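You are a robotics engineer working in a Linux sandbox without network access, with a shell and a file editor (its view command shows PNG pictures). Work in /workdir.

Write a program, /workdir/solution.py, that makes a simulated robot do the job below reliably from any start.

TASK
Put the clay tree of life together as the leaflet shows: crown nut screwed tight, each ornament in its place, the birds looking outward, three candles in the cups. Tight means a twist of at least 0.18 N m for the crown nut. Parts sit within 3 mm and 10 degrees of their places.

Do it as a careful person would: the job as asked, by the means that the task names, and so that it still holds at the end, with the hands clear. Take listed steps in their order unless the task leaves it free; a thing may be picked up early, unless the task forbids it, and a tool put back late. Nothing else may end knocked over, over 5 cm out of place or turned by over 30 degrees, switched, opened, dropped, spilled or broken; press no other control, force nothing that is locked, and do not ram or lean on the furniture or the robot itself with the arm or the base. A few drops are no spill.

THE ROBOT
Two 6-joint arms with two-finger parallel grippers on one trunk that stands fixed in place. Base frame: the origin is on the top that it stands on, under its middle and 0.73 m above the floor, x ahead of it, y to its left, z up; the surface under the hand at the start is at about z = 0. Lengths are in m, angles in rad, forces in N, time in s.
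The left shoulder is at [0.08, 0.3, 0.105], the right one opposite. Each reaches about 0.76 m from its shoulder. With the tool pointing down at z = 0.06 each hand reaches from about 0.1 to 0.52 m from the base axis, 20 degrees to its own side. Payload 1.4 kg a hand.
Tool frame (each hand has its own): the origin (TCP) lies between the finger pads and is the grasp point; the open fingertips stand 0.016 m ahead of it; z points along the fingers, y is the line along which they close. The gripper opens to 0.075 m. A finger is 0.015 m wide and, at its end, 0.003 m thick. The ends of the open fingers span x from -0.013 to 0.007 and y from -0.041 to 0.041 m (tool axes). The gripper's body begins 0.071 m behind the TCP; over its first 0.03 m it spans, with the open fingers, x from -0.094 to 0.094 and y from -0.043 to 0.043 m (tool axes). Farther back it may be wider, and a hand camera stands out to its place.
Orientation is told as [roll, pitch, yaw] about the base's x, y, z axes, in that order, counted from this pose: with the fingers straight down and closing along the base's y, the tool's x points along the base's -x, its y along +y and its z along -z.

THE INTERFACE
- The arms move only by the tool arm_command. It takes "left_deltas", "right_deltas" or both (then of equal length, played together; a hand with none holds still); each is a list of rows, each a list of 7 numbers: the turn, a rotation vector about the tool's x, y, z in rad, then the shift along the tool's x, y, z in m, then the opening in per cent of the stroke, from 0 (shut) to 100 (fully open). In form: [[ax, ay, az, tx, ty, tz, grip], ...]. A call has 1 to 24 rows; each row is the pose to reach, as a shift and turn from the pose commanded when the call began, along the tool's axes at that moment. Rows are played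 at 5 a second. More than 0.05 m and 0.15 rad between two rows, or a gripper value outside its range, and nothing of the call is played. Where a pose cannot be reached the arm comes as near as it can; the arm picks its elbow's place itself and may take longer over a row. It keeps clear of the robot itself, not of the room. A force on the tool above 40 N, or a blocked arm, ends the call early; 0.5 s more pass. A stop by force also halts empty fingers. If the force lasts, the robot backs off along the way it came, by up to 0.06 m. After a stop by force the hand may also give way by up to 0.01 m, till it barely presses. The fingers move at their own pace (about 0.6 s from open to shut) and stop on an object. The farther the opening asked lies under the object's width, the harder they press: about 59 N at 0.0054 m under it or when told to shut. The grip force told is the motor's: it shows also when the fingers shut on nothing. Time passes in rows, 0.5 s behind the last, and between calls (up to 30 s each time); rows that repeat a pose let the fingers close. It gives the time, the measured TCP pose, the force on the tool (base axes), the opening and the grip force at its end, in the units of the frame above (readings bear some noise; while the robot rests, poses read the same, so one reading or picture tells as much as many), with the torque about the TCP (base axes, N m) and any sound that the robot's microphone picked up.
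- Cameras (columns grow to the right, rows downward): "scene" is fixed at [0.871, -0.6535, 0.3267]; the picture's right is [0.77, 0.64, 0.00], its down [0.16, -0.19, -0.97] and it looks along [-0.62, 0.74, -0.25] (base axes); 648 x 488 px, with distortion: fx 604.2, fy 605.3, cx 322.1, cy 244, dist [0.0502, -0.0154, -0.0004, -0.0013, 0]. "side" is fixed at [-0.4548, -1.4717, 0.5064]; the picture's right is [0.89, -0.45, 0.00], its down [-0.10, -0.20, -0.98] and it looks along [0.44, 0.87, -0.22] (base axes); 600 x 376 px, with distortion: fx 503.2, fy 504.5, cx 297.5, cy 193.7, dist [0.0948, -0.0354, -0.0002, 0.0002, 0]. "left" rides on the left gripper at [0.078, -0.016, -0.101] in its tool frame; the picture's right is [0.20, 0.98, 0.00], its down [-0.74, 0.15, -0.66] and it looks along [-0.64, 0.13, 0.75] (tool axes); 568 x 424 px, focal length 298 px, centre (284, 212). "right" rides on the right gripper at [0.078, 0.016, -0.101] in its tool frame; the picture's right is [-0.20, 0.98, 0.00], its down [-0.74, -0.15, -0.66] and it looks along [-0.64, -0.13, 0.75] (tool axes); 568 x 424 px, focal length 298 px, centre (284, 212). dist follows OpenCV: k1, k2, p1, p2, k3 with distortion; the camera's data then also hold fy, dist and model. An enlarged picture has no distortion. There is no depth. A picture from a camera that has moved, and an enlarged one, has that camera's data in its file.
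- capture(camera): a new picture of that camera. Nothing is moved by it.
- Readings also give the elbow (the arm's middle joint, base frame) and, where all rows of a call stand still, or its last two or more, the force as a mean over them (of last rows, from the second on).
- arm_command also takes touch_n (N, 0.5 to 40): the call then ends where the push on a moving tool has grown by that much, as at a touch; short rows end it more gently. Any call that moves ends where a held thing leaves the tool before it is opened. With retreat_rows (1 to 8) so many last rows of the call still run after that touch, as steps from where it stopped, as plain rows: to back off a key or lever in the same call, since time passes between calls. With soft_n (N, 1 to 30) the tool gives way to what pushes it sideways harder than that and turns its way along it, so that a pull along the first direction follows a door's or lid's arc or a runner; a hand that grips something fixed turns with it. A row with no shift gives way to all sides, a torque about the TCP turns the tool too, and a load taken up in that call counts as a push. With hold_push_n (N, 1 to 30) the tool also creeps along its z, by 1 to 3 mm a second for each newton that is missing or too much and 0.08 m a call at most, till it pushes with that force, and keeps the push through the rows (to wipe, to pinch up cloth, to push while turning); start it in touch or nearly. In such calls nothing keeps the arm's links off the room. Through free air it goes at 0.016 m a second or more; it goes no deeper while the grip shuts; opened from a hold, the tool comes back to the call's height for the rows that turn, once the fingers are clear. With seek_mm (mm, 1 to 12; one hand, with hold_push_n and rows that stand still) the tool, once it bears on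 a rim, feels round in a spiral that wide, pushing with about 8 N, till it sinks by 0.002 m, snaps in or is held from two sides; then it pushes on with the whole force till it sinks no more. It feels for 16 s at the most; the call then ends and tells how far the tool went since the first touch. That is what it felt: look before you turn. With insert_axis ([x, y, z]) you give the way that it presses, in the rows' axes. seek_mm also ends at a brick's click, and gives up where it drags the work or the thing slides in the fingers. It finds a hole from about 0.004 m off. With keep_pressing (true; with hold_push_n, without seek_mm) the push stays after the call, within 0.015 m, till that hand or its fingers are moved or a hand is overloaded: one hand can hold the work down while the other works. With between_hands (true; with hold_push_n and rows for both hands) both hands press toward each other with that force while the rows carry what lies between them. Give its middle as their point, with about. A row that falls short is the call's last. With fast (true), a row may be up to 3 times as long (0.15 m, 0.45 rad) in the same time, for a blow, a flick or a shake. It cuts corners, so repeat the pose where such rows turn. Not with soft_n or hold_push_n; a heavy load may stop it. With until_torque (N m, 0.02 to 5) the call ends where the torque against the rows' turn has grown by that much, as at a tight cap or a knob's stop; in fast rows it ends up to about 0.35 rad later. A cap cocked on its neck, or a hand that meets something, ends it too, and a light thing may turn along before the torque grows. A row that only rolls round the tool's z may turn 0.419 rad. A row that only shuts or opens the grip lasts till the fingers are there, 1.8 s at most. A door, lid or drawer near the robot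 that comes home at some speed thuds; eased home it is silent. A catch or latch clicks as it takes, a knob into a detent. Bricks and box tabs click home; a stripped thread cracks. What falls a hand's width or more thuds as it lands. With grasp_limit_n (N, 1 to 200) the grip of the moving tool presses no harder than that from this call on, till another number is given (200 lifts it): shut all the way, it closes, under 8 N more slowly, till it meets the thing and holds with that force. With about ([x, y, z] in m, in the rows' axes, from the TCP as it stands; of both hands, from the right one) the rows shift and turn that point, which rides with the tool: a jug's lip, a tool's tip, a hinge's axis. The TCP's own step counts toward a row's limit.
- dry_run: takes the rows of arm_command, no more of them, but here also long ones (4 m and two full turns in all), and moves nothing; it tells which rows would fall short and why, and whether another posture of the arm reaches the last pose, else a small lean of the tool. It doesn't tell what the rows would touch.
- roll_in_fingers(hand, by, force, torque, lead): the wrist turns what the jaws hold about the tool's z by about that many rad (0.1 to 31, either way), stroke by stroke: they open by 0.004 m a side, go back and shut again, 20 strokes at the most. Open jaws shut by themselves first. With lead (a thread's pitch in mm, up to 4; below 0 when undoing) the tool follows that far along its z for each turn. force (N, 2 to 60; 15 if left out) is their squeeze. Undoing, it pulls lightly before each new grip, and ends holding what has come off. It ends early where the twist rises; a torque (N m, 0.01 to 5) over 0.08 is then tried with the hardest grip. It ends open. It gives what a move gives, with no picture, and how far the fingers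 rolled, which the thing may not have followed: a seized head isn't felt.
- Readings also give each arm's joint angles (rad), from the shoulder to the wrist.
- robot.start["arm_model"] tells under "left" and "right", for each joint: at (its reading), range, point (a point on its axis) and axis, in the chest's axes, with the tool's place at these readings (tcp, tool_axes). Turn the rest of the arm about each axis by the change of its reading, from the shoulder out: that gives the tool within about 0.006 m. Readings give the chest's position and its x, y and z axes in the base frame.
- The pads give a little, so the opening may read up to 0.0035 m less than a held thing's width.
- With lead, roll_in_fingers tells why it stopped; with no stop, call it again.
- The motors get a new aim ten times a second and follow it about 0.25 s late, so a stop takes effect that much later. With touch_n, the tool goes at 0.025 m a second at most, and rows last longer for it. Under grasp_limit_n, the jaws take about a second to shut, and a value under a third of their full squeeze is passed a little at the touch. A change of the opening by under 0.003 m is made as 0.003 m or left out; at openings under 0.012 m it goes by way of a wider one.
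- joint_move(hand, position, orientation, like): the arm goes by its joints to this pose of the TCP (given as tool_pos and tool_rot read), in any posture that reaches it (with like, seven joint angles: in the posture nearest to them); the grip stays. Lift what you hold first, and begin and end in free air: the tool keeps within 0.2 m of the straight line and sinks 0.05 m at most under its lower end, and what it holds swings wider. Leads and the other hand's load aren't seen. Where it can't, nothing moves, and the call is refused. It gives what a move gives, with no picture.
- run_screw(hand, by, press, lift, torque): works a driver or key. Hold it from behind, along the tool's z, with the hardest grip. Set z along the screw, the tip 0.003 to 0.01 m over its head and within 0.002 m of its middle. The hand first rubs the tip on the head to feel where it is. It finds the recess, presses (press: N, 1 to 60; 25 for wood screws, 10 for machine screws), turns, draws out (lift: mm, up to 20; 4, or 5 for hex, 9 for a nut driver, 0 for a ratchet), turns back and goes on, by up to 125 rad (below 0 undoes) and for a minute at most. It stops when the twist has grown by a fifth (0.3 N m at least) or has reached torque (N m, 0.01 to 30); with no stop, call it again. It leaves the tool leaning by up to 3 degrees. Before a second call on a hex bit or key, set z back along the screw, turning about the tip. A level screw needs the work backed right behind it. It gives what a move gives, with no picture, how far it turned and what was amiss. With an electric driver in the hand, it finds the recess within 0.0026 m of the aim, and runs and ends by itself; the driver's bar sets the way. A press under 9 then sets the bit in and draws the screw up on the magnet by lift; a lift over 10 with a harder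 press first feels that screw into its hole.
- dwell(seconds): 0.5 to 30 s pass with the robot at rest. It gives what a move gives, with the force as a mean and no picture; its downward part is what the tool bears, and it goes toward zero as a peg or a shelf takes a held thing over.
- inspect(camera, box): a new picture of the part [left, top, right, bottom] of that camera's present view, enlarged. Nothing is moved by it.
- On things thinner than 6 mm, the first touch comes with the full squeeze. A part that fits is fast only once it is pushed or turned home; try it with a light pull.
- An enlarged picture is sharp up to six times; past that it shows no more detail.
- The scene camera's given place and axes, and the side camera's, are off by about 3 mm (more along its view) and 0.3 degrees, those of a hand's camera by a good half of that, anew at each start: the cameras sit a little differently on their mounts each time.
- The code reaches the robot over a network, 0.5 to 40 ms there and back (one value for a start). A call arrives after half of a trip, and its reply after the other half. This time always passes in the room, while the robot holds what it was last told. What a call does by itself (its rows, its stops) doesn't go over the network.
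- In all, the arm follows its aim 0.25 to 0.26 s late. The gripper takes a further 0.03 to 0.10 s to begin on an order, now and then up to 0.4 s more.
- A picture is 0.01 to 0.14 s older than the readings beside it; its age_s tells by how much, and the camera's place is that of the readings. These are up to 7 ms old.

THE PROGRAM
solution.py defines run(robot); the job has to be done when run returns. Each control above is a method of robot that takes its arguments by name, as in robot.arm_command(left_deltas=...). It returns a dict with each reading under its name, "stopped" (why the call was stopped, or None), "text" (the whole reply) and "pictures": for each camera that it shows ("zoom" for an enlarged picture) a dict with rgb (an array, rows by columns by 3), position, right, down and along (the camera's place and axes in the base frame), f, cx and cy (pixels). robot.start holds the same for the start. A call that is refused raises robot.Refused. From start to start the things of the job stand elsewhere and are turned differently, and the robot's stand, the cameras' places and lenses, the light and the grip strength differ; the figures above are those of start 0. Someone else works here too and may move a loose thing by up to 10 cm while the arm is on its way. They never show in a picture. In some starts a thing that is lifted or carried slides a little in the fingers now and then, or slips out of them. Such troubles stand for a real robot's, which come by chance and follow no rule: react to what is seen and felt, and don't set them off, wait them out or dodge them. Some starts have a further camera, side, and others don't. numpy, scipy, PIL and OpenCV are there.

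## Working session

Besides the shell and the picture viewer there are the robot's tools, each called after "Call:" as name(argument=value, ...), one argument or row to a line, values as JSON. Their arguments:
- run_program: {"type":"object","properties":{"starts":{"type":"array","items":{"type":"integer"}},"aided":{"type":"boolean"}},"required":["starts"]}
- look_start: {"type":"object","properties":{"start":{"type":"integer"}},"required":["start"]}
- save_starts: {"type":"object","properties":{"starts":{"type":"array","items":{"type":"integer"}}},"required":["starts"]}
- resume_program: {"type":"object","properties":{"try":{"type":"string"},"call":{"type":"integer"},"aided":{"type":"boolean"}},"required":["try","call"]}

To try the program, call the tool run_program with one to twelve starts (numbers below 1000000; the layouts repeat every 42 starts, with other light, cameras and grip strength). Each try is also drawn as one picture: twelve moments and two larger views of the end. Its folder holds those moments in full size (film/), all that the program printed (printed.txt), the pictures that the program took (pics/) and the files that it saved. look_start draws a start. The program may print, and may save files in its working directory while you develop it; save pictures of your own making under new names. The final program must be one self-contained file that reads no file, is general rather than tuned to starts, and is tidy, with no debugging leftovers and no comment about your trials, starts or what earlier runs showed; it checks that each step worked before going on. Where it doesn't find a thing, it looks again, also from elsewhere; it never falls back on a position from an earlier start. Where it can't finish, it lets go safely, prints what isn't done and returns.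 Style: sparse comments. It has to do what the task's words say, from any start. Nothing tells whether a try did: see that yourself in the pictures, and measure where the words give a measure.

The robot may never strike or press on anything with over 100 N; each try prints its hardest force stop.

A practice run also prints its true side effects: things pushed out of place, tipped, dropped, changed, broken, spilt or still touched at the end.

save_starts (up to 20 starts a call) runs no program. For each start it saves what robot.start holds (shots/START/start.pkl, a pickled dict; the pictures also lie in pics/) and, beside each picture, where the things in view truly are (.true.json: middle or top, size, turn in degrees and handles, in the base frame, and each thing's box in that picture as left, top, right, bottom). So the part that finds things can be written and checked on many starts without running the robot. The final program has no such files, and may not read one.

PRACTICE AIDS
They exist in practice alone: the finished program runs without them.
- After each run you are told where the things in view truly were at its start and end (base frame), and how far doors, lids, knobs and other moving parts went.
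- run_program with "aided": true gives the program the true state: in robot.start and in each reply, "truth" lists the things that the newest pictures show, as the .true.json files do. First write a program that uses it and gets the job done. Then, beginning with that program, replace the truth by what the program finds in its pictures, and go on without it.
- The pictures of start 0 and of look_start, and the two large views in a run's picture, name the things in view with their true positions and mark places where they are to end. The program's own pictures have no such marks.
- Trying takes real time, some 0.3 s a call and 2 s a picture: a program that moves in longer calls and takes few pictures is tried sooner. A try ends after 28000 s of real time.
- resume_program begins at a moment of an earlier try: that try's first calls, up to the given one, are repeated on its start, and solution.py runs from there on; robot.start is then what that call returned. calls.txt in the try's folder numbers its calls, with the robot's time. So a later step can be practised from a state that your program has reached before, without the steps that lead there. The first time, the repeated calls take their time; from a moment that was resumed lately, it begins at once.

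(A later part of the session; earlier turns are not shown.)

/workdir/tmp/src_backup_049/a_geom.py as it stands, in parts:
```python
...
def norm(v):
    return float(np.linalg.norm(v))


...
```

Call:
run_program(
  starts=[1681,1725,1770,1815,1860,1905,1950,1995,2040],
)

```text
start 1681: the program ran to its end; ended at 1245 s after 880 calls; force stops 0; side effects: none; picture: runs/051_start1681/film.png
truly, at the start (base frame, m): tree foot middle [0.292, -0.06, 0.075], turned 22.0 degrees; long bough middle [0.501, 0.155, 0.031], turned -91.0 degrees; trunk bead middle [0.436, -0.043, 0.018], turned 126.0 degrees; short bough middle [0.439, -0.444, 0.021], turned 97.0 degrees; clay cactus middle [0.441, 0.147, 0.026], turned -102.0 degrees; clay pomegranate middle [0.169, 0.153, 0.02], turned -175.0 degrees; clay flower middle [0.294, 0.377, 0.016], turned -61.0 degrees; clay bird middle [0.332, 0.334, 0.007], turned -153.0 degrees; clay bird middle [0.392, 0.366, 0.007], turned 132.0 degrees; clay flower middle [0.589, 0.18, 0.016], turned -22.0 degrees; clay cactus middle [0.126, 0.057, 0.026], turned 109.0 degrees; clay pomegranate middle [0.39, 0.203, 0.02], turned 58.0 degrees; purple candle middle [0.297, -0.229, 0.034], turned -42.0 degrees; purple candle middle [0.191, -0.478, 0.034], turned -140.0 degrees; purple candle middle [0.216, -0.229, 0.034], turned -172.0 degrees; crown nut middle [0.46, -0.122, 0.017], turned -137.0 degrees
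truly, at the end (base frame, m): tree foot middle [0.313, -0.041, 0.075], turned 50.0 degrees; long bough middle [0.313, -0.041, 0.081], turned 49.0 degrees; trunk bead middle [0.313, -0.042, 0.094], turned 51.0 degrees; short bough middle [0.313, -0.041, 0.133], turned -132.0 degrees; clay cactus middle [0.321, -0.095, 0.047], turned -72.0 degrees; clay pomegranate middle [0.305, 0.012, 0.041], turned -163.0 degrees; clay flower middle [0.255, -0.11, 0.085], turned -129.0 degrees; clay bird middle [0.345, -0.006, 0.163], turned 48.0 degrees; clay bird middle [0.281, -0.077, 0.163], turned -133.0 degrees; clay flower middle [0.372, 0.027, 0.085], turned -56.0 degrees; clay cactus middle [0.368, -0.041, 0.047], turned -26.0 degrees; clay pomegranate middle [0.259, -0.042, 0.041], turned 22.0 degrees; purple candle middle [0.313, -0.042, 0.19], turned 16.0 degrees; purple candle middle [0.225, -0.144, 0.122], turned -21.0 degrees; purple candle middle [0.401, 0.061, 0.122], turned -171.0 degrees; crown nut middle [0.313, -0.041, 0.155], turned -155.0 degrees
teal bird: the teal bird is not where it was
The tree of life is put together.

start 1725: the program ran to its end; ended at 1399 s after 954 calls; force stops 0; side effects: none; picture: runs/051_start1725/film.png
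truly, at the start (base frame, m): tree foot middle [0.329, -0.035, 0.075], turned -88.0 degrees; long bough middle [0.502, 0.195, 0.031], turned -90.0 degrees; trunk bead middle [0.441, -0.175, 0.018], turned 179.0 degrees; short bough middle [0.42, -0.315, 0.021], turned 81.0 degrees; clay cactus middle [0.304, 0.408, 0.026], turned -92.0 degrees; clay pomegranate middle [0.419, 0.182, 0.02], turned 93.0 degrees; clay flower middle [0.173, 0.163, 0.016], turned 164.0 degrees; clay bird middle [0.489, -0.007, 0.007], turned -144.0 degrees; clay bird middle [0.19, 0.213, 0.007], turned -81.0 degrees; clay flower middle [0.423, 0.095, 0.016], turned 51.0 degrees; clay cactus middle [0.128, -0.026, 0.026], turned -178.0 degrees; clay pomegranate middle [0.442, -0.09, 0.02], turned 128.0 degrees; purple candle middle [0.11, -0.179, 0.034], turned -123.0 degrees; purple candle middle [0.527, -0.411, 0.034], turned -179.0 degrees; purple candle middle [0.181, -0.368, 0.034], turned -100.0 degrees; crown nut middle [0.186, -0.049, 0.017], turned 5.0 degrees
truly, at the end (base frame, m): tree foot middle [0.326, -0.03, 0.075], turned -110.0 degrees; long bough middle [0.327, -0.031, 0.081], turned -111.0 degrees; trunk bead middle [0.326, -0.03, 0.094], turned -175.0 degrees; short bough middle [0.326, -0.03, 0.133], turned 70.0 degrees; clay cactus middle [0.377, -0.01, 0.047], turned -125.0 degrees; clay pomegranate middle [0.276, -0.051, 0.041], turned 54.0 degrees; clay flower middle [0.295, -0.115, 0.085], turned 145.0 degrees; clay bird middle [0.343, 0.015, 0.163], turned 70.0 degrees; clay bird middle [0.309, -0.076, 0.163], turned -110.0 degrees; clay flower middle [0.359, 0.053, 0.085], turned 24.0 degrees; clay cactus middle [0.353, -0.079, 0.047], turned 85.0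 degrees; clay pomegranate middle [0.3, 0.017, 0.041], turned -168.0 degrees; purple candle middle [0.326, -0.031, 0.19], turned -70.0 degrees; purple candle middle [0.374, 0.095, 0.122], turned -115.0 degrees; purple candle middle [0.278, -0.157, 0.122], turned -19.0 degrees; crown nut middle [0.326, -0.03, 0.155], turned -33.0 degrees
long bough: the long bough is not where it was
yellow bird: the fingers did not close as they should
yellow bird: the yellow bird is not where it was
The tree of life is put together.

start 1770: the program ran to its end; ended at 1337 s after 929 calls; force stops 0; side effects: none; picture: runs/051_start1770/film.png
truly, at the start (base frame, m): tree foot middle [0.197, -0.045, 0.075], turned -173.0 degrees; long bough middle [0.429, 0.261, 0.031], turned 87.0 degrees; trunk bead middle [0.4, -0.205, 0.018], turned 171.0 degrees; short bough middle [0.356, -0.089, 0.021], turned -99.0 degrees; clay cactus middle [0.261, 0.38, 0.026], turned -10.0 degrees; clay pomegranate middle [0.059, 0.09, 0.02], turned -75.0 degrees; clay flower middle [0.345, 0.137, 0.016], turned 10.0 degrees; clay bird middle [0.34, 0.195, 0.007], turned 16.0 degrees; clay bird middle [0.465, -0.05, 0.007], turned 115.0 degrees; clay flower middle [0.418, 0.033, 0.016], turned 157.0 degrees; clay cactus middle [0.131, 0.28, 0.026], turned 92.0 degrees; clay pomegranate middle [0.325, 0.359, 0.02], turned 36.0 degrees; purple candle middle [0.009, -0.102, 0.034], turned 95.0 degrees; purple candle middle [0.079, -0.122, 0.034], turned 121.0 degrees; purple candle middle [0.24, -0.198, 0.034], turned 124.0 degrees; crown nut middle [0.425, -0.088, 0.017], turned 170.0 degrees
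truly, at the end (base frame, m): tree foot middle [0.253, 0.009, 0.075], turned -112.0 degrees; long bough middle [0.253, 0.008, 0.081], turned 70.0 degrees; trunk bead middle [0.253, 0.008, 0.094], turned -158.0 degrees; short bough middle [0.253, 0.009, 0.133], turned -111.0 degrees; clay cactus middle [0.305, 0.027, 0.047], turned -111.0 degrees; clay pomegranate middle [0.202, -0.01, 0.041], turned 67.0 degrees; clay flower middle [0.222, -0.076, 0.085], turned -22.0 degrees; clay bird middle [0.271, 0.054, 0.163], turned 68.0 degrees; clay bird middle [0.235, -0.036, 0.163], turned -111.0 degrees; clay flower middle [0.284, 0.092, 0.085], turned 99.0 degrees; clay cactus middle [0.278, -0.04, 0.047], turned 99.0 degrees; clay pomegranate middle [0.228, 0.058, 0.041], turned 143.0 degrees; purple candle middle [0.206, -0.118, 0.122], turned 64.0 degrees; purple candle middle [0.301, 0.134, 0.122], turned -150.0 degrees; purple candle middle [0.253, 0.008, 0.19], turned 112.0 degrees; crown nut middle [0.253, 0.009, 0.155], turned 133.0 degrees
The tree of life is put together.

start 1815: the program ran to its end; ended at 1253 s after 867 calls; force stops 0; side effects: none; picture: runs/051_start1815/film.png
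truly, at the start (base frame, m): tree foot middle [0.295, 0.053, 0.075], turned 17.0 degrees; long bough middle [0.418, 0.31, 0.031], turned -89.0 degrees; trunk bead middle [0.132, 0.145, 0.018], turned -18.0 degrees; short bough middle [0.486, -0.272, 0.021], turned -138.0 degrees; clay cactus middle [0.181, 0.323, 0.026], turned 153.0 degrees; clay pomegranate middle [0.161, 0.478, 0.02], turned -165.0 degrees; clay flower middle [0.342, 0.255, 0.016], turned -111.0 degrees; clay bird middle [0.222, 0.484, 0.007], turned -26.0 degrees; clay bird middle [0.389, 0.45, 0.015], turned 56.0 degrees; clay flower middle [0.474, 0.304, 0.016], turned -122.0 degrees; clay cactus middle [0.144, 0.264, 0.026], turned 86.0 degrees; clay pomegranate middle [0.166, -0.105, 0.02], turned 165.0 degrees; purple candle middle [0.444, -0.101, 0.034], turned -162.0 degrees; purple candle middle [0.318, -0.078, 0.034], turned -108.0 degrees; purple candle middle [0.156, -0.232, 0.034], turned -28.0 degrees; crown nut middle [0.423, 0.006, 0.017], turned 99.0 degrees
truly, at the end (base frame, m): tree foot middle [0.275, 0.031, 0.075], turned 53.0 degrees; long bough middle [0.275, 0.031, 0.081], turned 53.0 degrees; trunk bead middle [0.275, 0.031, 0.094], turned -80.0 degrees; short bough middle [0.274, 0.031, 0.133], turned -128.0 degrees; clay cactus middle [0.329, 0.035, 0.047], turned -144.0 degrees; clay pomegranate middle [0.221, 0.027, 0.041], turned 53.0 degrees; clay flower middle [0.221, -0.041, 0.085], turned -127.0 degrees; clay bird middle [0.304, 0.069, 0.163], turned 53.0 degrees; clay bird middle [0.244, -0.008, 0.163], turned -126.0 degrees; clay flower middle [0.328, 0.103, 0.085], turned 97.0 degrees; clay cactus middle [0.286, -0.023, 0.047], turned -97.0 degrees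; clay pomegranate middle [0.264, 0.084, 0.041], turned 175.0 degrees; purple candle middle [0.355, 0.139, 0.122], turned -122.0 degrees; purple candle middle [0.275, 0.03, 0.19], turned -88.0 degrees; purple candle middle [0.193, -0.077, 0.122], turned -73.0 degrees; crown nut middle [0.275, 0.031, 0.155], turned 25.0 degrees
The tree of life is put together.

start 1860: the program ran to its end; ended at 1231 s after 872 calls; force stops 0; side effects: none; picture: runs/051_start1860/film.png
truly, at the start (base frame, m): tree foot middle [0.329, 0.024, 0.075], turned -86.0 degrees; long bough middle [0.471, 0.308, 0.031], turned -85.0 degrees; trunk bead middle [0.392, -0.269, 0.018], turned -40.0 degrees; short bough middle [0.478, -0.112, 0.021], turned -96.0 degrees; clay cactus middle [0.395, 0.345, 0.026], turned -70.0 degrees; clay pomegranate middle [0.156, 0.324, 0.02], turned -146.0 degrees; clay flower middle [0.5, 0.04, 0.016], turned -86.0 degrees; clay bird middle [0.214, 0.42, 0.007], turned -45.0 degrees; clay bird middle [0.371, 0.491, 0.007], turned -112.0 degrees; clay flower middle [0.165, 0.221, 0.016], turned -71.0 degrees; clay cactus middle [0.19, 0.115, 0.026], turned 180.0 degrees; clay pomegranate middle [0.388, 0.167, 0.02], turned -165.0 degrees; purple candle middle [0.493, -0.329, 0.034], turned -176.0 degrees; purple candle middle [0.349, -0.092, 0.034], turned 37.0 degrees; purple candle middle [0.16, -0.113, 0.034], turned 84.0 degrees; crown nut middle [0.445, 0.066, 0.017], turned -129.0 degrees
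truly, at the end (base frame, m): tree foot middle [0.336, 0.027, 0.075], turned -109.0 degrees; long bough middle [0.337, 0.027, 0.081], turned -108.0 degrees; trunk bead middle [0.335, 0.027, 0.094], turned 4.0 degrees; short bough middle [0.336, 0.028, 0.133], turned -110.0 degrees; clay cactus middle [0.363, -0.021, 0.047], turned -109.0 degrees; clay pomegranate middle [0.285, 0.007, 0.041], turned -45.0 degrees; clay flower middle [0.309, -0.058, 0.085], turned -123.0 degrees; clay bird middle [0.353, 0.072, 0.163], turned 70.0 degrees; clay bird middle [0.319, -0.018, 0.163], turned -110.0 degrees; clay flower middle [0.365, 0.113, 0.085], turned 161.0 degrees; clay cactus middle [0.386, 0.047, 0.047], turned -95.0 degrees; clay pomegranate middle [0.31, 0.075, 0.041], turned 130.0 degrees; purple candle middle [0.294, -0.101, 0.122], turned -137.0 degrees; purple candle middle [0.379, 0.156, 0.122], turned 100.0 degrees; purple candle middle [0.336, 0.027, 0.19], turned 124.0 degrees; crown nut middle [0.336, 0.027, 0.155], turned -138.0 degrees
The tree of life is put together.

start 1905: the program ran to its end; ended at 1333 s after 916 calls; force stops 0; side effects: none; picture: runs/051_start1905/film.png
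truly, at the start (base frame, m): tree foot middle [0.325, 0.073, 0.075], turned -167.0 degrees; long bough middle [0.476, 0.395, 0.031], turned -90.0 degrees; trunk bead middle [0.428, 0.208, 0.018], turned 174.0 degrees; short bough middle [0.442, -0.289, 0.021], turned -113.0 degrees; clay cactus middle [0.154, 0.325, 0.026], turned -65.0 degrees; clay pomegranate middle [0.152, 0.193, 0.02], turned 39.0 degrees; clay flower middle [0.423, 0.378, 0.016], turned -31.0 degrees; clay bird middle [0.526, 0.067, 0.007], turned -147.0 degrees; clay bird middle [0.363, 0.563, 0.007], turned -179.0 degrees; clay flower middle [0.158, 0.046, 0.016], turned -51.0 degrees; clay cactus middle [0.246, 0.192, 0.026], turned 1.0 degrees; clay pomegranate middle [0.117, 0.479, 0.02], turned -18.0 degrees; purple candle middle [0.491, -0.09, 0.034], turned -99.0 degrees; purple candle middle [0.25, -0.301, 0.034], turned -86.0 degrees; purple candle middle [0.359, -0.041, 0.034], turned -177.0 degrees; crown nut middle [0.212, -0.072, 0.017], turned 161.0 degrees
truly, at the end (base frame, m): tree foot middle [0.27, 0.033, 0.075], turned -115.0 degrees; long bough middle [0.27, 0.033, 0.081], turned 67.0 degrees; trunk bead middle [0.269, 0.034, 0.094], turned 102.0 degrees; short bough middle [0.27, 0.033, 0.133], turned -116.0 degrees; clay cactus middle [0.292, -0.016, 0.047], turned -100.0 degrees; clay pomegranate middle [0.249, 0.084, 0.041], turned -155.0 degrees; clay flower middle [0.236, -0.049, 0.085], turned -143.0 degrees; clay bird middle [0.291, 0.077, 0.163], turned 65.0 degrees; clay bird middle [0.248, -0.011, 0.163], turned -115.0 degrees; clay flower middle [0.305, 0.116, 0.085], turned -98.0 degrees; clay cactus middle [0.322, 0.048, 0.047], turned 21.0 degrees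; clay pomegranate middle [0.217, 0.018, 0.041], turned 101.0 degrees; purple candle middle [0.217, -0.091, 0.122], turned -41.0 degrees; purple candle middle [0.323, 0.158, 0.122], turned -52.0 degrees; purple candle middle [0.271, 0.033, 0.19], turned -179.0 degrees; crown nut middle [0.27, 0.033, 0.155], turned 54.0 degrees
The tree of life is put together.

start 1950: the program ran to its end; ended at 1273 s after 869 calls; force stops 0; side effects: none; picture: runs/051_start1950/film.png
truly, at the start (base frame, m): tree foot middle [0.273, -0.025, 0.075], turned -86.0 degrees; long bough middle [0.408, 0.357, 0.031], turned -82.0 degrees; trunk bead middle [0.348, -0.199, 0.018], turned -180.0 degrees; short bough middle [0.138, -0.038, 0.021], turned 86.0 degrees; clay cactus middle [0.116, 0.081, 0.026], turned 87.0 degrees; clay pomegranate middle [0.313, 0.433, 0.02], turned -111.0 degrees; clay flower middle [0.283, 0.343, 0.016], turned 7.0 degrees; clay bird middle [0.477, 0.069, 0.013], turned 159.0 degrees; clay bird middle [0.347, 0.149, 0.007], turned -51.0 degrees; clay flower middle [0.22, 0.395, 0.016], turned -101.0 degrees; clay cactus middle [0.118, 0.149, 0.026], turned -34.0 degrees; clay pomegranate middle [0.395, -0.016, 0.02], turned -79.0 degrees; purple candle middle [0.172, -0.382, 0.034], turned 151.0 degrees; purple candle middle [0.434, -0.185, 0.034], turned -49.0 degrees; purple candle middle [0.127, -0.133, 0.034], turned -135.0 degrees; crown nut middle [0.417, -0.254, 0.017], turned 30.0 degrees
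truly, at the end (base frame, m): tree foot middle [0.277, -0.026, 0.075], turned -111.0 degrees; long bough middle [0.277, -0.025, 0.081], turned -109.0 degrees; trunk bead middle [0.278, -0.025, 0.094], turned 166.0 degrees; short bough middle [0.277, -0.025, 0.133], turned 68.0 degrees; clay cactus middle [0.329, -0.007, 0.047], turned -6.0 degrees; clay pomegranate middle [0.226, -0.045, 0.041], turned 73.0 degrees; clay flower middle [0.248, -0.111, 0.085], turned -169.0 degrees; clay bird middle [0.294, 0.019, 0.163], turned 68.0 degrees; clay bird middle [0.259, -0.07, 0.163], turned -111.0 degrees; clay flower middle [0.306, 0.059, 0.085], turned 100.0 degrees; clay cactus middle [0.303, -0.074, 0.047], turned -35.0 degrees; clay pomegranate middle [0.251, 0.022, 0.041], turned -31.0 degrees; purple candle middle [0.233, -0.153, 0.122], turned -65.0 degrees; purple candle middle [0.321, 0.102, 0.122], turned -18.0 degrees; purple candle middle [0.277, -0.025, 0.19], turned -110.0 degrees; crown nut middle [0.277, -0.026, 0.155], turned 5.0 degrees
The tree of life is put together.

start 1995: the program ran to its end; ended at 1600 s after 1056 calls; force stops 0; side effects: none; picture: runs/051_start1995/film.png
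truly, at the start (base frame, m): tree foot middle [0.295, -0.389, 0.075], turned 50.0 degrees; long bough middle [0.557, -0.035, 0.031], turned 156.0 degrees; trunk bead middle [0.212, -0.583, 0.018], turned 43.0 degrees; short bough middle [0.435, -0.611, 0.021], turned 152.0 degrees; clay cactus middle [0.48, -0.12, 0.012], turned 102.0 degrees; clay pomegranate middle [0.198, -0.226, 0.02], turned 39.0 degrees; clay flower middle [0.176, -0.055, 0.016], turned 64.0 degrees; clay bird middle [0.161, -0.2, 0.007], turned -174.0 degrees; clay bird middle [0.173, -0.034, 0.007], turned 88.0 degrees; clay flower middle [0.441, -0.459, 0.016], turned -128.0 degrees; clay cactus middle [0.11, -0.11, 0.026], turned 72.0 degrees; clay pomegranate middle [0.483, -0.276, 0.02], turned -101.0 degrees; purple candle middle [0.432, -0.708, 0.034], turned 144.0 degrees; purple candle middle [0.486, -0.53, 0.034], turned 72.0 degrees; purple candle middle [0.23, -0.661, 0.034], turned 58.0 degrees; crown nut middle [0.142, -0.622, 0.017], turned 154.0 degrees
truly, at the end (base frame, m): tree foot middle [0.33, -0.333, 0.075], turned 92.0 degrees; long bough middle [0.33, -0.333, 0.081], turned -89.0 degrees; trunk bead middle [0.329, -0.333, 0.094], turned 30.0 degrees; short bough middle [0.33, -0.333, 0.133], turned 91.0 degrees; clay cactus middle [0.372, -0.368, 0.047], turned -159.0 degrees; clay pomegranate middle [0.288, -0.298, 0.041], turned 165.0 degrees; clay flower middle [0.331, -0.423, 0.085], turned -103.0 degrees; clay bird middle [0.329, -0.285, 0.163], turned 92.0 degrees; clay bird middle [0.331, -0.381, 0.163], turned -87.0 degrees; clay flower middle [0.329, -0.244, 0.085], turned 73.0 degrees; clay cactus middle [0.37, -0.297, 0.047], turned 47.0 degrees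; clay pomegranate middle [0.29, -0.37, 0.041], turned 78.0 degrees; purple candle middle [0.331, -0.469, 0.122], turned -172.0 degrees; purple candle middle [0.328, -0.199, 0.122], turned 120.0 degrees; purple candle middle [0.33, -0.333, 0.19], turned 110.0 degrees; crown nut middle [0.33, -0.333, 0.155], turned 170.0 degrees
back right cactus: the cactus is not held so that it can be put down there
long bough: the long bough is not held so that it can be put down there
bead: the bead is not where it was
The tree of life is put together.

start 2040: the program ran to its end; ended at 1518 s after 1022 calls; force stops 0; side effects: none; picture: runs/051_start2040/film.png
truly, at the start (base frame, m): tree foot middle [0.186, -0.05, 0.075], turned 19.0 degrees; long bough middle [0.491, 0.308, 0.031], turned -91.0 degrees; trunk bead middle [0.471, -0.229, 0.018], turned 81.0 degrees; short bough middle [0.376, -0.071, 0.021], turned 100.0 degrees; clay cactus middle [0.563, 0.348, 0.026], turned 154.0 degrees; clay pomegranate middle [0.184, 0.226, 0.02], turned 136.0 degrees; clay flower middle [0.435, 0.397, 0.016], turned -96.0 degrees; clay bird middle [0.334, 0.423, 0.007], turned 121.0 degrees; clay bird middle [0.338, 0.359, 0.031], turned -90.0 degrees; clay flower middle [0.432, 0.301, 0.016], turned -161.0 degrees; clay cactus middle [0.145, 0.087, 0.026], turned 163.0 degrees; clay pomegranate middle [0.177, 0.454, 0.02], turned -164.0 degrees; purple candle middle [0.579, -0.257, 0.034], turned -141.0 degrees; purple candle middle [0.411, -0.291, 0.034], turned -139.0 degrees; purple candle middle [0.48, -0.063, 0.034], turned 173.0 degrees; crown nut middle [0.414, -0.236, 0.017], turned -145.0 degrees
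truly, at the end (base frame, m): tree foot middle [0.247, 0.037, 0.075], turned 47.0 degrees; long bough middle [0.247, 0.037, 0.081], turned 47.0 degrees; trunk bead middle [0.246, 0.037, 0.094], turned 101.0 degrees; short bough middle [0.247, 0.037, 0.133], turned 46.0 degrees; clay cactus middle [0.252, -0.017, 0.047], turned 17.0 degrees; clay pomegranate middle [0.192, 0.039, 0.041], turned -144.0 degrees; clay flower middle [0.186, -0.029, 0.085], turned 107.0 degrees; clay bird middle [0.281, 0.072, 0.163], turned 46.0 degrees; clay bird middle [0.213, 0.002, 0.163], turned -133.0 degrees; clay flower middle [0.308, 0.103, 0.085], turned 77.0 degrees; clay cactus middle [0.301, 0.036, 0.047], turned -133.0 degrees; clay pomegranate middle [0.241, 0.092, 0.041], turned -101.0 degrees; purple candle middle [0.155, -0.062, 0.122], turned -75.0 degrees; purple candle middle [0.338, 0.136, 0.122], turned -84.0 degrees; purple candle middle [0.246, 0.037, 0.19], turned -148.0 degrees; crown nut middle [0.247, 0.037, 0.155], turned -106.0 degrees
front left pomegranate: the pomegranate is not where it was
The tree of life is put together.
```

```bash
cd /workdir; ls runs/051_start1681 runs/051_start1681/film | head -40; ls tools; grep -l "truly" -r runs/051_start1681 2>/dev/null | head; tail -3 runs/051_start1681/calls.txt; cat tmp/t25.py
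```

```text
runs/051_start1681:
calls.txt
film
film.png
pics
printed.txt
solution.py

runs/051_start1681/film:
00_0s.png
01_44s.png
02_85s.png
03_143s.png
04_213s.png
05_301s.png
06_424s.png
07_588s.png
08_769s.png
09_948s.png
10_1110s.png
11_1245s.png
batch.sh
build.py
dev.py
ed.py
fake.py
grid.py
harness.py
kin.py
lay.py
mont.py
offline.py
pics.py
quiet.txt
replay.py
runs.py
show.py
world.py
runs/051_start1681/solution.py
878 1240.6 s arm_command
879 1240.6 s inspect
880 1244.5 s arm_command
import re,glob,sys
for f in sorted(glob.glob(sys.argv[1])):
    L=open(f).read().split('\n'); out=[]
    i=[k for k,l in enumerate(L) if l.startswith('SCREW')]
    if not i: continue
    for l in L[i[-1]+1:]:
        if re.match('[A-Z]',l): break
        m=re.search(r'swivel (-?\d+) .*F \[(.*?)\] T \[(.*?)\]',l)
        if m: out.append('%s/%.0f'%(m[3].split(',')[2].strip(),float(m[2].split(',')[2])))
        elif 'pinch' in l and float(l.split()[-1])>30: out.append('H')
    print(f.split('/')[1][4:],' '.join(out[-11:]))
```

```bash
cd /workdir; cat > tmp/ends051.txt <<'EOF'
1681 tree foot middle [0.313, -0.041, 0.075], turned 50.0 degrees; long bough middle [0.313, -0.041, 0.081], turned 49.0 degrees; trunk bead middle [0.313, -0.042, 0.094], turned 51.0 degrees; short bough middle [0.313, -0.041, 0.133], turned -132.0 degrees; clay cactus middle [0.321, -0.095, 0.047], turned -72.0 degrees; clay pomegranate middle [0.305, 0.012, 0.041], turned -163.0 degrees; clay flower middle [0.255, -0.11, 0.085], turned -129.0 degrees; clay bird middle [0.345, -0.006, 0.163], turned 48.0 degrees; clay bird middle [0.281, -0.077, 0.163], turned -133.0 degrees; clay flower middle [0.372, 0.027, 0.085], turned -56.0 degrees; clay cactus middle [0.368, -0.041, 0.047], turned -26.0 degrees; clay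 pomegranate middle [0.259, -0.042, 0.041], turned 22.0 degrees; purple candle middle [0.313, -0.042, 0.19], turned 16.0 degrees; purple candle middle [0.225, -0.144, 0.122], turned -21.0 degrees; purple candle middle [0.401, 0.061, 0.122], turned -171.0 degrees; crown nut middle [0.313, -0.041, 0.155], turned -155.0 degrees
1725 tree foot middle [0.326, -0.03, 0.075], turned -110.0 degrees; long bough middle [0.327, -0.031, 0.081], turned -111.0 degrees; trunk bead middle [0.326, -0.03, 0.094], turned -175.0 degrees; short bough middle [0.326, -0.03, 0.133], turned 70.0 degrees; clay cactus middle [0.377, -0.01, 0.047], turned -125.0 degrees; clay pomegranate middle [0.276, -0.051, 0.041], turned 54.0 degrees; clay flower middle [0.295, -0.115, 0.085], turned 145.0 degrees; clay bird middle [0.343, 0.015, 0.163], turned 70.0 degrees; clay bird middle [0.309, -0.076, 0.163], turned -110.0 degrees; clay flower middle [0.359, 0.053, 0.085], turned 24.0 degrees; clay cactus middle [0.353, -0.079, 0.047], turned 85.0 degrees; clay pomegranate middle [0.3, 0.017, 0.041], turned -168.0 degrees; purple candle middle [0.326, -0.031, 0.19], turned -70.0 degrees; purple candle middle [0.374, 0.095, 0.122], turned -115.0 degrees; purple candle middle [0.278, -0.157, 0.122], turned -19.0 degrees; crown nut middle [0.326, -0.03, 0.155], turned -33.0 degrees
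1770 tree foot middle [0.253, 0.009, 0.075], turned -112.0 degrees; long bough middle [0.253, 0.008, 0.081], turned 70.0 degrees; trunk bead middle [0.253, 0.008, 0.094], turned -158.0 degrees; short bough middle [0.253, 0.009, 0.133], turned -111.0 degrees; clay cactus middle [0.305, 0.027, 0.047], turned -111.0 degrees; clay pomegranate middle [0.202, -0.01, 0.041], turned 67.0 degrees; clay flower middle [0.222, -0.076, 0.085], turned -22.0 degrees; clay bird middle [0.271, 0.054, 0.163], turned 68.0 degrees; clay bird middle [0.235, -0.036, 0.163], turned -111.0 degrees; clay flower middle [0.284, 0.092, 0.085], turned 99.0 degrees; clay cactus middle [0.278, -0.04, 0.047], turned 99.0 degrees; clay pomegranate middle [0.228, 0.058, 0.041], turned 143.0 degrees; purple candle middle [0.206, -0.118, 0.122], turned 64.0 degrees; purple candle middle [0.301, 0.134, 0.122], turned -150.0 degrees; purple candle middle [0.253, 0.008, 0.19], turned 112.0 degrees; crown nut middle [0.253, 0.009, 0.155], turned 133.0 degrees
1815 tree foot middle [0.275, 0.031, 0.075], turned 53.0 degrees; long bough middle [0.275, 0.031, 0.081], turned 53.0 degrees; trunk bead middle [0.275, 0.031, 0.094], turned -80.0 degrees; short bough middle [0.274, 0.031, 0.133], turned -128.0 degrees; clay cactus middle [0.329, 0.035, 0.047], turned -144.0 degrees; clay pomegranate middle [0.221, 0.027, 0.041], turned 53.0 degrees; clay flower middle [0.221, -0.041, 0.085], turned -127.0 degrees; clay bird middle [0.304, 0.069, 0.163], turned 53.0 degrees; clay bird middle [0.244, -0.008, 0.163], turned -126.0 degrees; clay flower middle [0.328, 0.103, 0.085], turned 97.0 degrees; clay cactus middle [0.286, -0.023, 0.047], turned -97.0 degrees; clay pomegranate middle [0.264, 0.084, 0.041], turned 175.0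 degrees; purple candle middle [0.355, 0.139, 0.122], turned -122.0 degrees; purple candle middle [0.275, 0.03, 0.19], turned -88.0 degrees; purple candle middle [0.193, -0.077, 0.122], turned -73.0 degrees; crown nut middle [0.275, 0.031, 0.155], turned 25.0 degrees
1860 tree foot middle [0.336, 0.027, 0.075], turned -109.0 degrees; long bough middle [0.337, 0.027, 0.081], turned -108.0 degrees; trunk bead middle [0.335, 0.027, 0.094], turned 4.0 degrees; short bough middle [0.336, 0.028, 0.133], turned -110.0 degrees; clay cactus middle [0.363, -0.021, 0.047], turned -109.0 degrees; clay pomegranate middle [0.285, 0.007, 0.041], turned -45.0 degrees; clay flower middle [0.309, -0.058, 0.085], turned -123.0 degrees; clay bird middle [0.353, 0.072, 0.163], turned 70.0 degrees; clay bird middle [0.319, -0.018, 0.163], turned -110.0 degrees; clay flower middle [0.365, 0.113, 0.085], turned 161.0 degrees; clay cactus middle [0.386, 0.047, 0.047], turned -95.0 degrees; clay pomegranate middle [0.31, 0.075, 0.041], turned 130.0 degrees; purple candle middle [0.294, -0.101, 0.122], turned -137.0 degrees; purple candle middle [0.379, 0.156, 0.122], turned 100.0 degrees; purple candle middle [0.336, 0.027, 0.19], turned 124.0 degrees; crown nut middle [0.336, 0.027, 0.155], turned -138.0 degrees
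1905 tree foot middle [0.27, 0.033, 0.075], turned -115.0 degrees; long bough middle [0.27, 0.033, 0.081], turned 67.0 degrees; trunk bead middle [0.269, 0.034, 0.094], turned 102.0 degrees; short bough middle [0.27, 0.033, 0.133], turned -116.0 degrees; clay cactus middle [0.292, -0.016, 0.047], turned -100.0 degrees; clay pomegranate middle [0.249, 0.084, 0.041], turned -155.0 degrees; clay flower middle [0.236, -0.049, 0.085], turned -143.0 degrees; clay bird middle [0.291, 0.077, 0.163], turned 65.0 degrees; clay bird middle [0.248, -0.011, 0.163], turned -115.0 degrees; clay flower middle [0.305, 0.116, 0.085], turned -98.0 degrees; clay cactus middle [0.322, 0.048, 0.047], turned 21.0 degrees; clay pomegranate middle [0.217, 0.018, 0.041], turned 101.0 degrees; purple candle middle [0.217, -0.091, 0.122], turned -41.0 degrees; purple candle middle [0.323, 0.158, 0.122], turned -52.0 degrees; purple candle middle [0.271, 0.033, 0.19], turned -179.0 degrees; crown nut middle [0.27, 0.033, 0.155], turned 54.0 degrees
1950 tree foot middle [0.277, -0.026, 0.075], turned -111.0 degrees; long bough middle [0.277, -0.025, 0.081], turned -109.0 degrees; trunk bead middle [0.278, -0.025, 0.094], turned 166.0 degrees; short bough middle [0.277, -0.025, 0.133], turned 68.0 degrees; clay cactus middle [0.329, -0.007, 0.047], turned -6.0 degrees; clay pomegranate middle [0.226, -0.045, 0.041], turned 73.0 degrees; clay flower middle [0.248, -0.111, 0.085], turned -169.0 degrees; clay bird middle [0.294, 0.019, 0.163], turned 68.0 degrees; clay bird middle [0.259, -0.07, 0.163], turned -111.0 degrees; clay flower middle [0.306, 0.059, 0.085], turned 100.0 degrees; clay cactus middle [0.303, -0.074, 0.047], turned -35.0 degrees; clay pomegranate middle [0.251, 0.022, 0.041], turned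 -31.0 degrees; purple candle middle [0.233, -0.153, 0.122], turned -65.0 degrees; purple candle middle [0.321, 0.102, 0.122], turned -18.0 degrees; purple candle middle [0.277, -0.025, 0.19], turned -110.0 degrees; crown nut middle [0.277, -0.026, 0.155], turned 5.0 degrees
1995 tree foot middle [0.33, -0.333, 0.075], turned 92.0 degrees; long bough middle [0.33, -0.333, 0.081], turned -89.0 degrees; trunk bead middle [0.329, -0.333, 0.094], turned 30.0 degrees; short bough middle [0.33, -0.333, 0.133], turned 91.0 degrees; clay cactus middle [0.372, -0.368, 0.047], turned -159.0 degrees; clay pomegranate middle [0.288, -0.298, 0.041], turned 165.0 degrees; clay flower middle [0.331, -0.423, 0.085], turned -103.0 degrees; clay bird middle [0.329, -0.285, 0.163], turned 92.0 degrees; clay bird middle [0.331, -0.381, 0.163], turned -87.0 degrees; clay flower middle [0.329, -0.244, 0.085], turned 73.0 degrees; clay cactus middle [0.37, -0.297, 0.047], turned 47.0 degrees; clay pomegranate middle [0.29, -0.37, 0.041], turned 78.0 degrees; purple candle middle [0.331, -0.469, 0.122], turned -172.0 degrees; purple candle middle [0.328, -0.199, 0.122], turned 120.0 degrees; purple candle middle [0.33, -0.333, 0.19], turned 110.0 degrees; crown nut middle [0.33, -0.333, 0.155], turned 170.0 degrees
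2040 tree foot middle [0.247, 0.037, 0.075], turned 47.0 degrees; long bough middle [0.247, 0.037, 0.081], turned 47.0 degrees; trunk bead middle [0.246, 0.037, 0.094], turned 101.0 degrees; short bough middle [0.247, 0.037, 0.133], turned 46.0 degrees; clay cactus middle [0.252, -0.017, 0.047], turned 17.0 degrees; clay pomegranate middle [0.192, 0.039, 0.041], turned -144.0 degrees; clay flower middle [0.186, -0.029, 0.085], turned 107.0 degrees; clay bird middle [0.281, 0.072, 0.163], turned 46.0 degrees; clay bird middle [0.213, 0.002, 0.163], turned -133.0 degrees; clay flower middle [0.308, 0.103, 0.085], turned 77.0 degrees; clay cactus middle [0.301, 0.036, 0.047], turned -133.0 degrees; clay pomegranate middle [0.241, 0.092, 0.041], turned -101.0 degrees; purple candle middle [0.155, -0.062, 0.122], turned -75.0 degrees; purple candle middle [0.338, 0.136, 0.122], turned -84.0 degrees; purple candle middle [0.246, 0.037, 0.19], turned -148.0 degrees; crown nut middle [0.247, 0.037, 0.155], turned -106.0 degrees
EOF
cat > tmp/ends.py <<'EOF'
import re,sys,numpy as np
for line in open(sys.argv[1]):
    s,rest=line.split(' ',1)
    it=[(n.strip(),np.array(eval(p))*1e3,float(a)) for n,p,a in re.findall(r'([a-z ]+) middle (\[.*?\]), turned (-?[\d.]+)',rest)]
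    f=it[0]; R=lambda d:np.array([[np.cos(np.radians(d)),-np.sin(np.radians(d))],[np.sin(np.radians(d)),np.cos(np.radians(d))]])
    w=lambda a,m:(a+m/2)%m-m/2
    pom=np.mean([p[:2] for n,p,a in it if 'pomeg' in n],0)-f[1][:2]
    yaw=f[2] if (pom@R(f[2]))[1]<0 else f[2]+180
    lb=yaw+w(it[1][2]-yaw,180); sb=yaw+w(it[3][2]-yaw,180)
    want={'clay cactus':([(36,41),(-36,41)],47,yaw),'clay pomegranate':([(36,-41),(-36,-41)],41,yaw),'clay flower':([(90,0),(-90,0)],85,lb),'clay bird':([(48,0),(-48,0)],163,sb),
          'long bough':([(0,0)],81,yaw),'trunk bead':([(0,0)],94,yaw),'short bough':([(0,0)],133,yaw),'crown nut':([(0,0)],155,yaw)}
    worst=0; birds=[]; side=[]
    for n,p,a in it[1:]:
        xy,z,y=want.get(n) or (([(0,0)],190,yaw) if p[2]>150 else ([(135,0),(-135,0)],122,lb))
        l=(p[:2]-f[1][:2])@R(y); worst=max(worst,min(np.linalg.norm(np.r_[l-q,p[2]-z]) for q in xy))
        if 'bird' in n: birds.append(round(w(a-sb-180*(l[0]<0),360)))
        if 'bird' in n or 'flower' in n: side.append(int(np.sign(l[0])))
    print(s,len(it),'worst mm %.1f'%worst,'boughs deg',round(lb-yaw),round(sb-yaw),'birds deg',birds,'sides',side)
EOF
python tmp/ends.py tmp/ends051.txt
python - <<'EOF'
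import glob,cv2,numpy as np
ims=[]
for d in sorted(glob.glob('/workdir/runs/051_*')):
    im=cv2.imread(sorted(glob.glob(d+'/film/*.png'))[-1]); im=cv2.resize(im,(600,450)); cv2.putText(im,d[-4:],(5,25),0,0.8,(0,0,255),2); ims.append(im)
cv2.imwrite('/workdir/tmp/m1.png',np.vstack([np.hstack(ims[k:k+3]) for k in (0,3,6)]))
EOF
```

```text
1681 16 worst mm 1.5 boughs deg -1 -2 birds deg [0, -1] sides [1, -1, 1, -1]
1725 16 worst mm 1.6 boughs deg -1 0 birds deg [0, 0] sides [1, -1, 1, -1]
1770 16 worst mm 2.6 boughs deg 2 1 birds deg [-1, 0] sides [1, -1, 1, -1]
1815 16 worst mm 1.9 boughs deg 0 -1 birds deg [1, 2] sides [1, -1, 1, -1]
1860 16 worst mm 1.4 boughs deg 1 -1 birds deg [0, 0] sides [1, -1, 1, -1]
1905 16 worst mm 1.4 boughs deg 2 -1 birds deg [1, 1] sides [1, -1, 1, -1]
1950 16 worst mm 1.4 boughs deg 2 -1 birds deg [0, 1] sides [1, -1, 1, -1]
1995 16 worst mm 1.7 boughs deg -1 -1 birds deg [1, 2] sides [1, -1, 1, -1]
2040 16 worst mm 1.1 boughs deg 0 -1 birds deg [0, 1] sides [1, -1, 1, -1]
```

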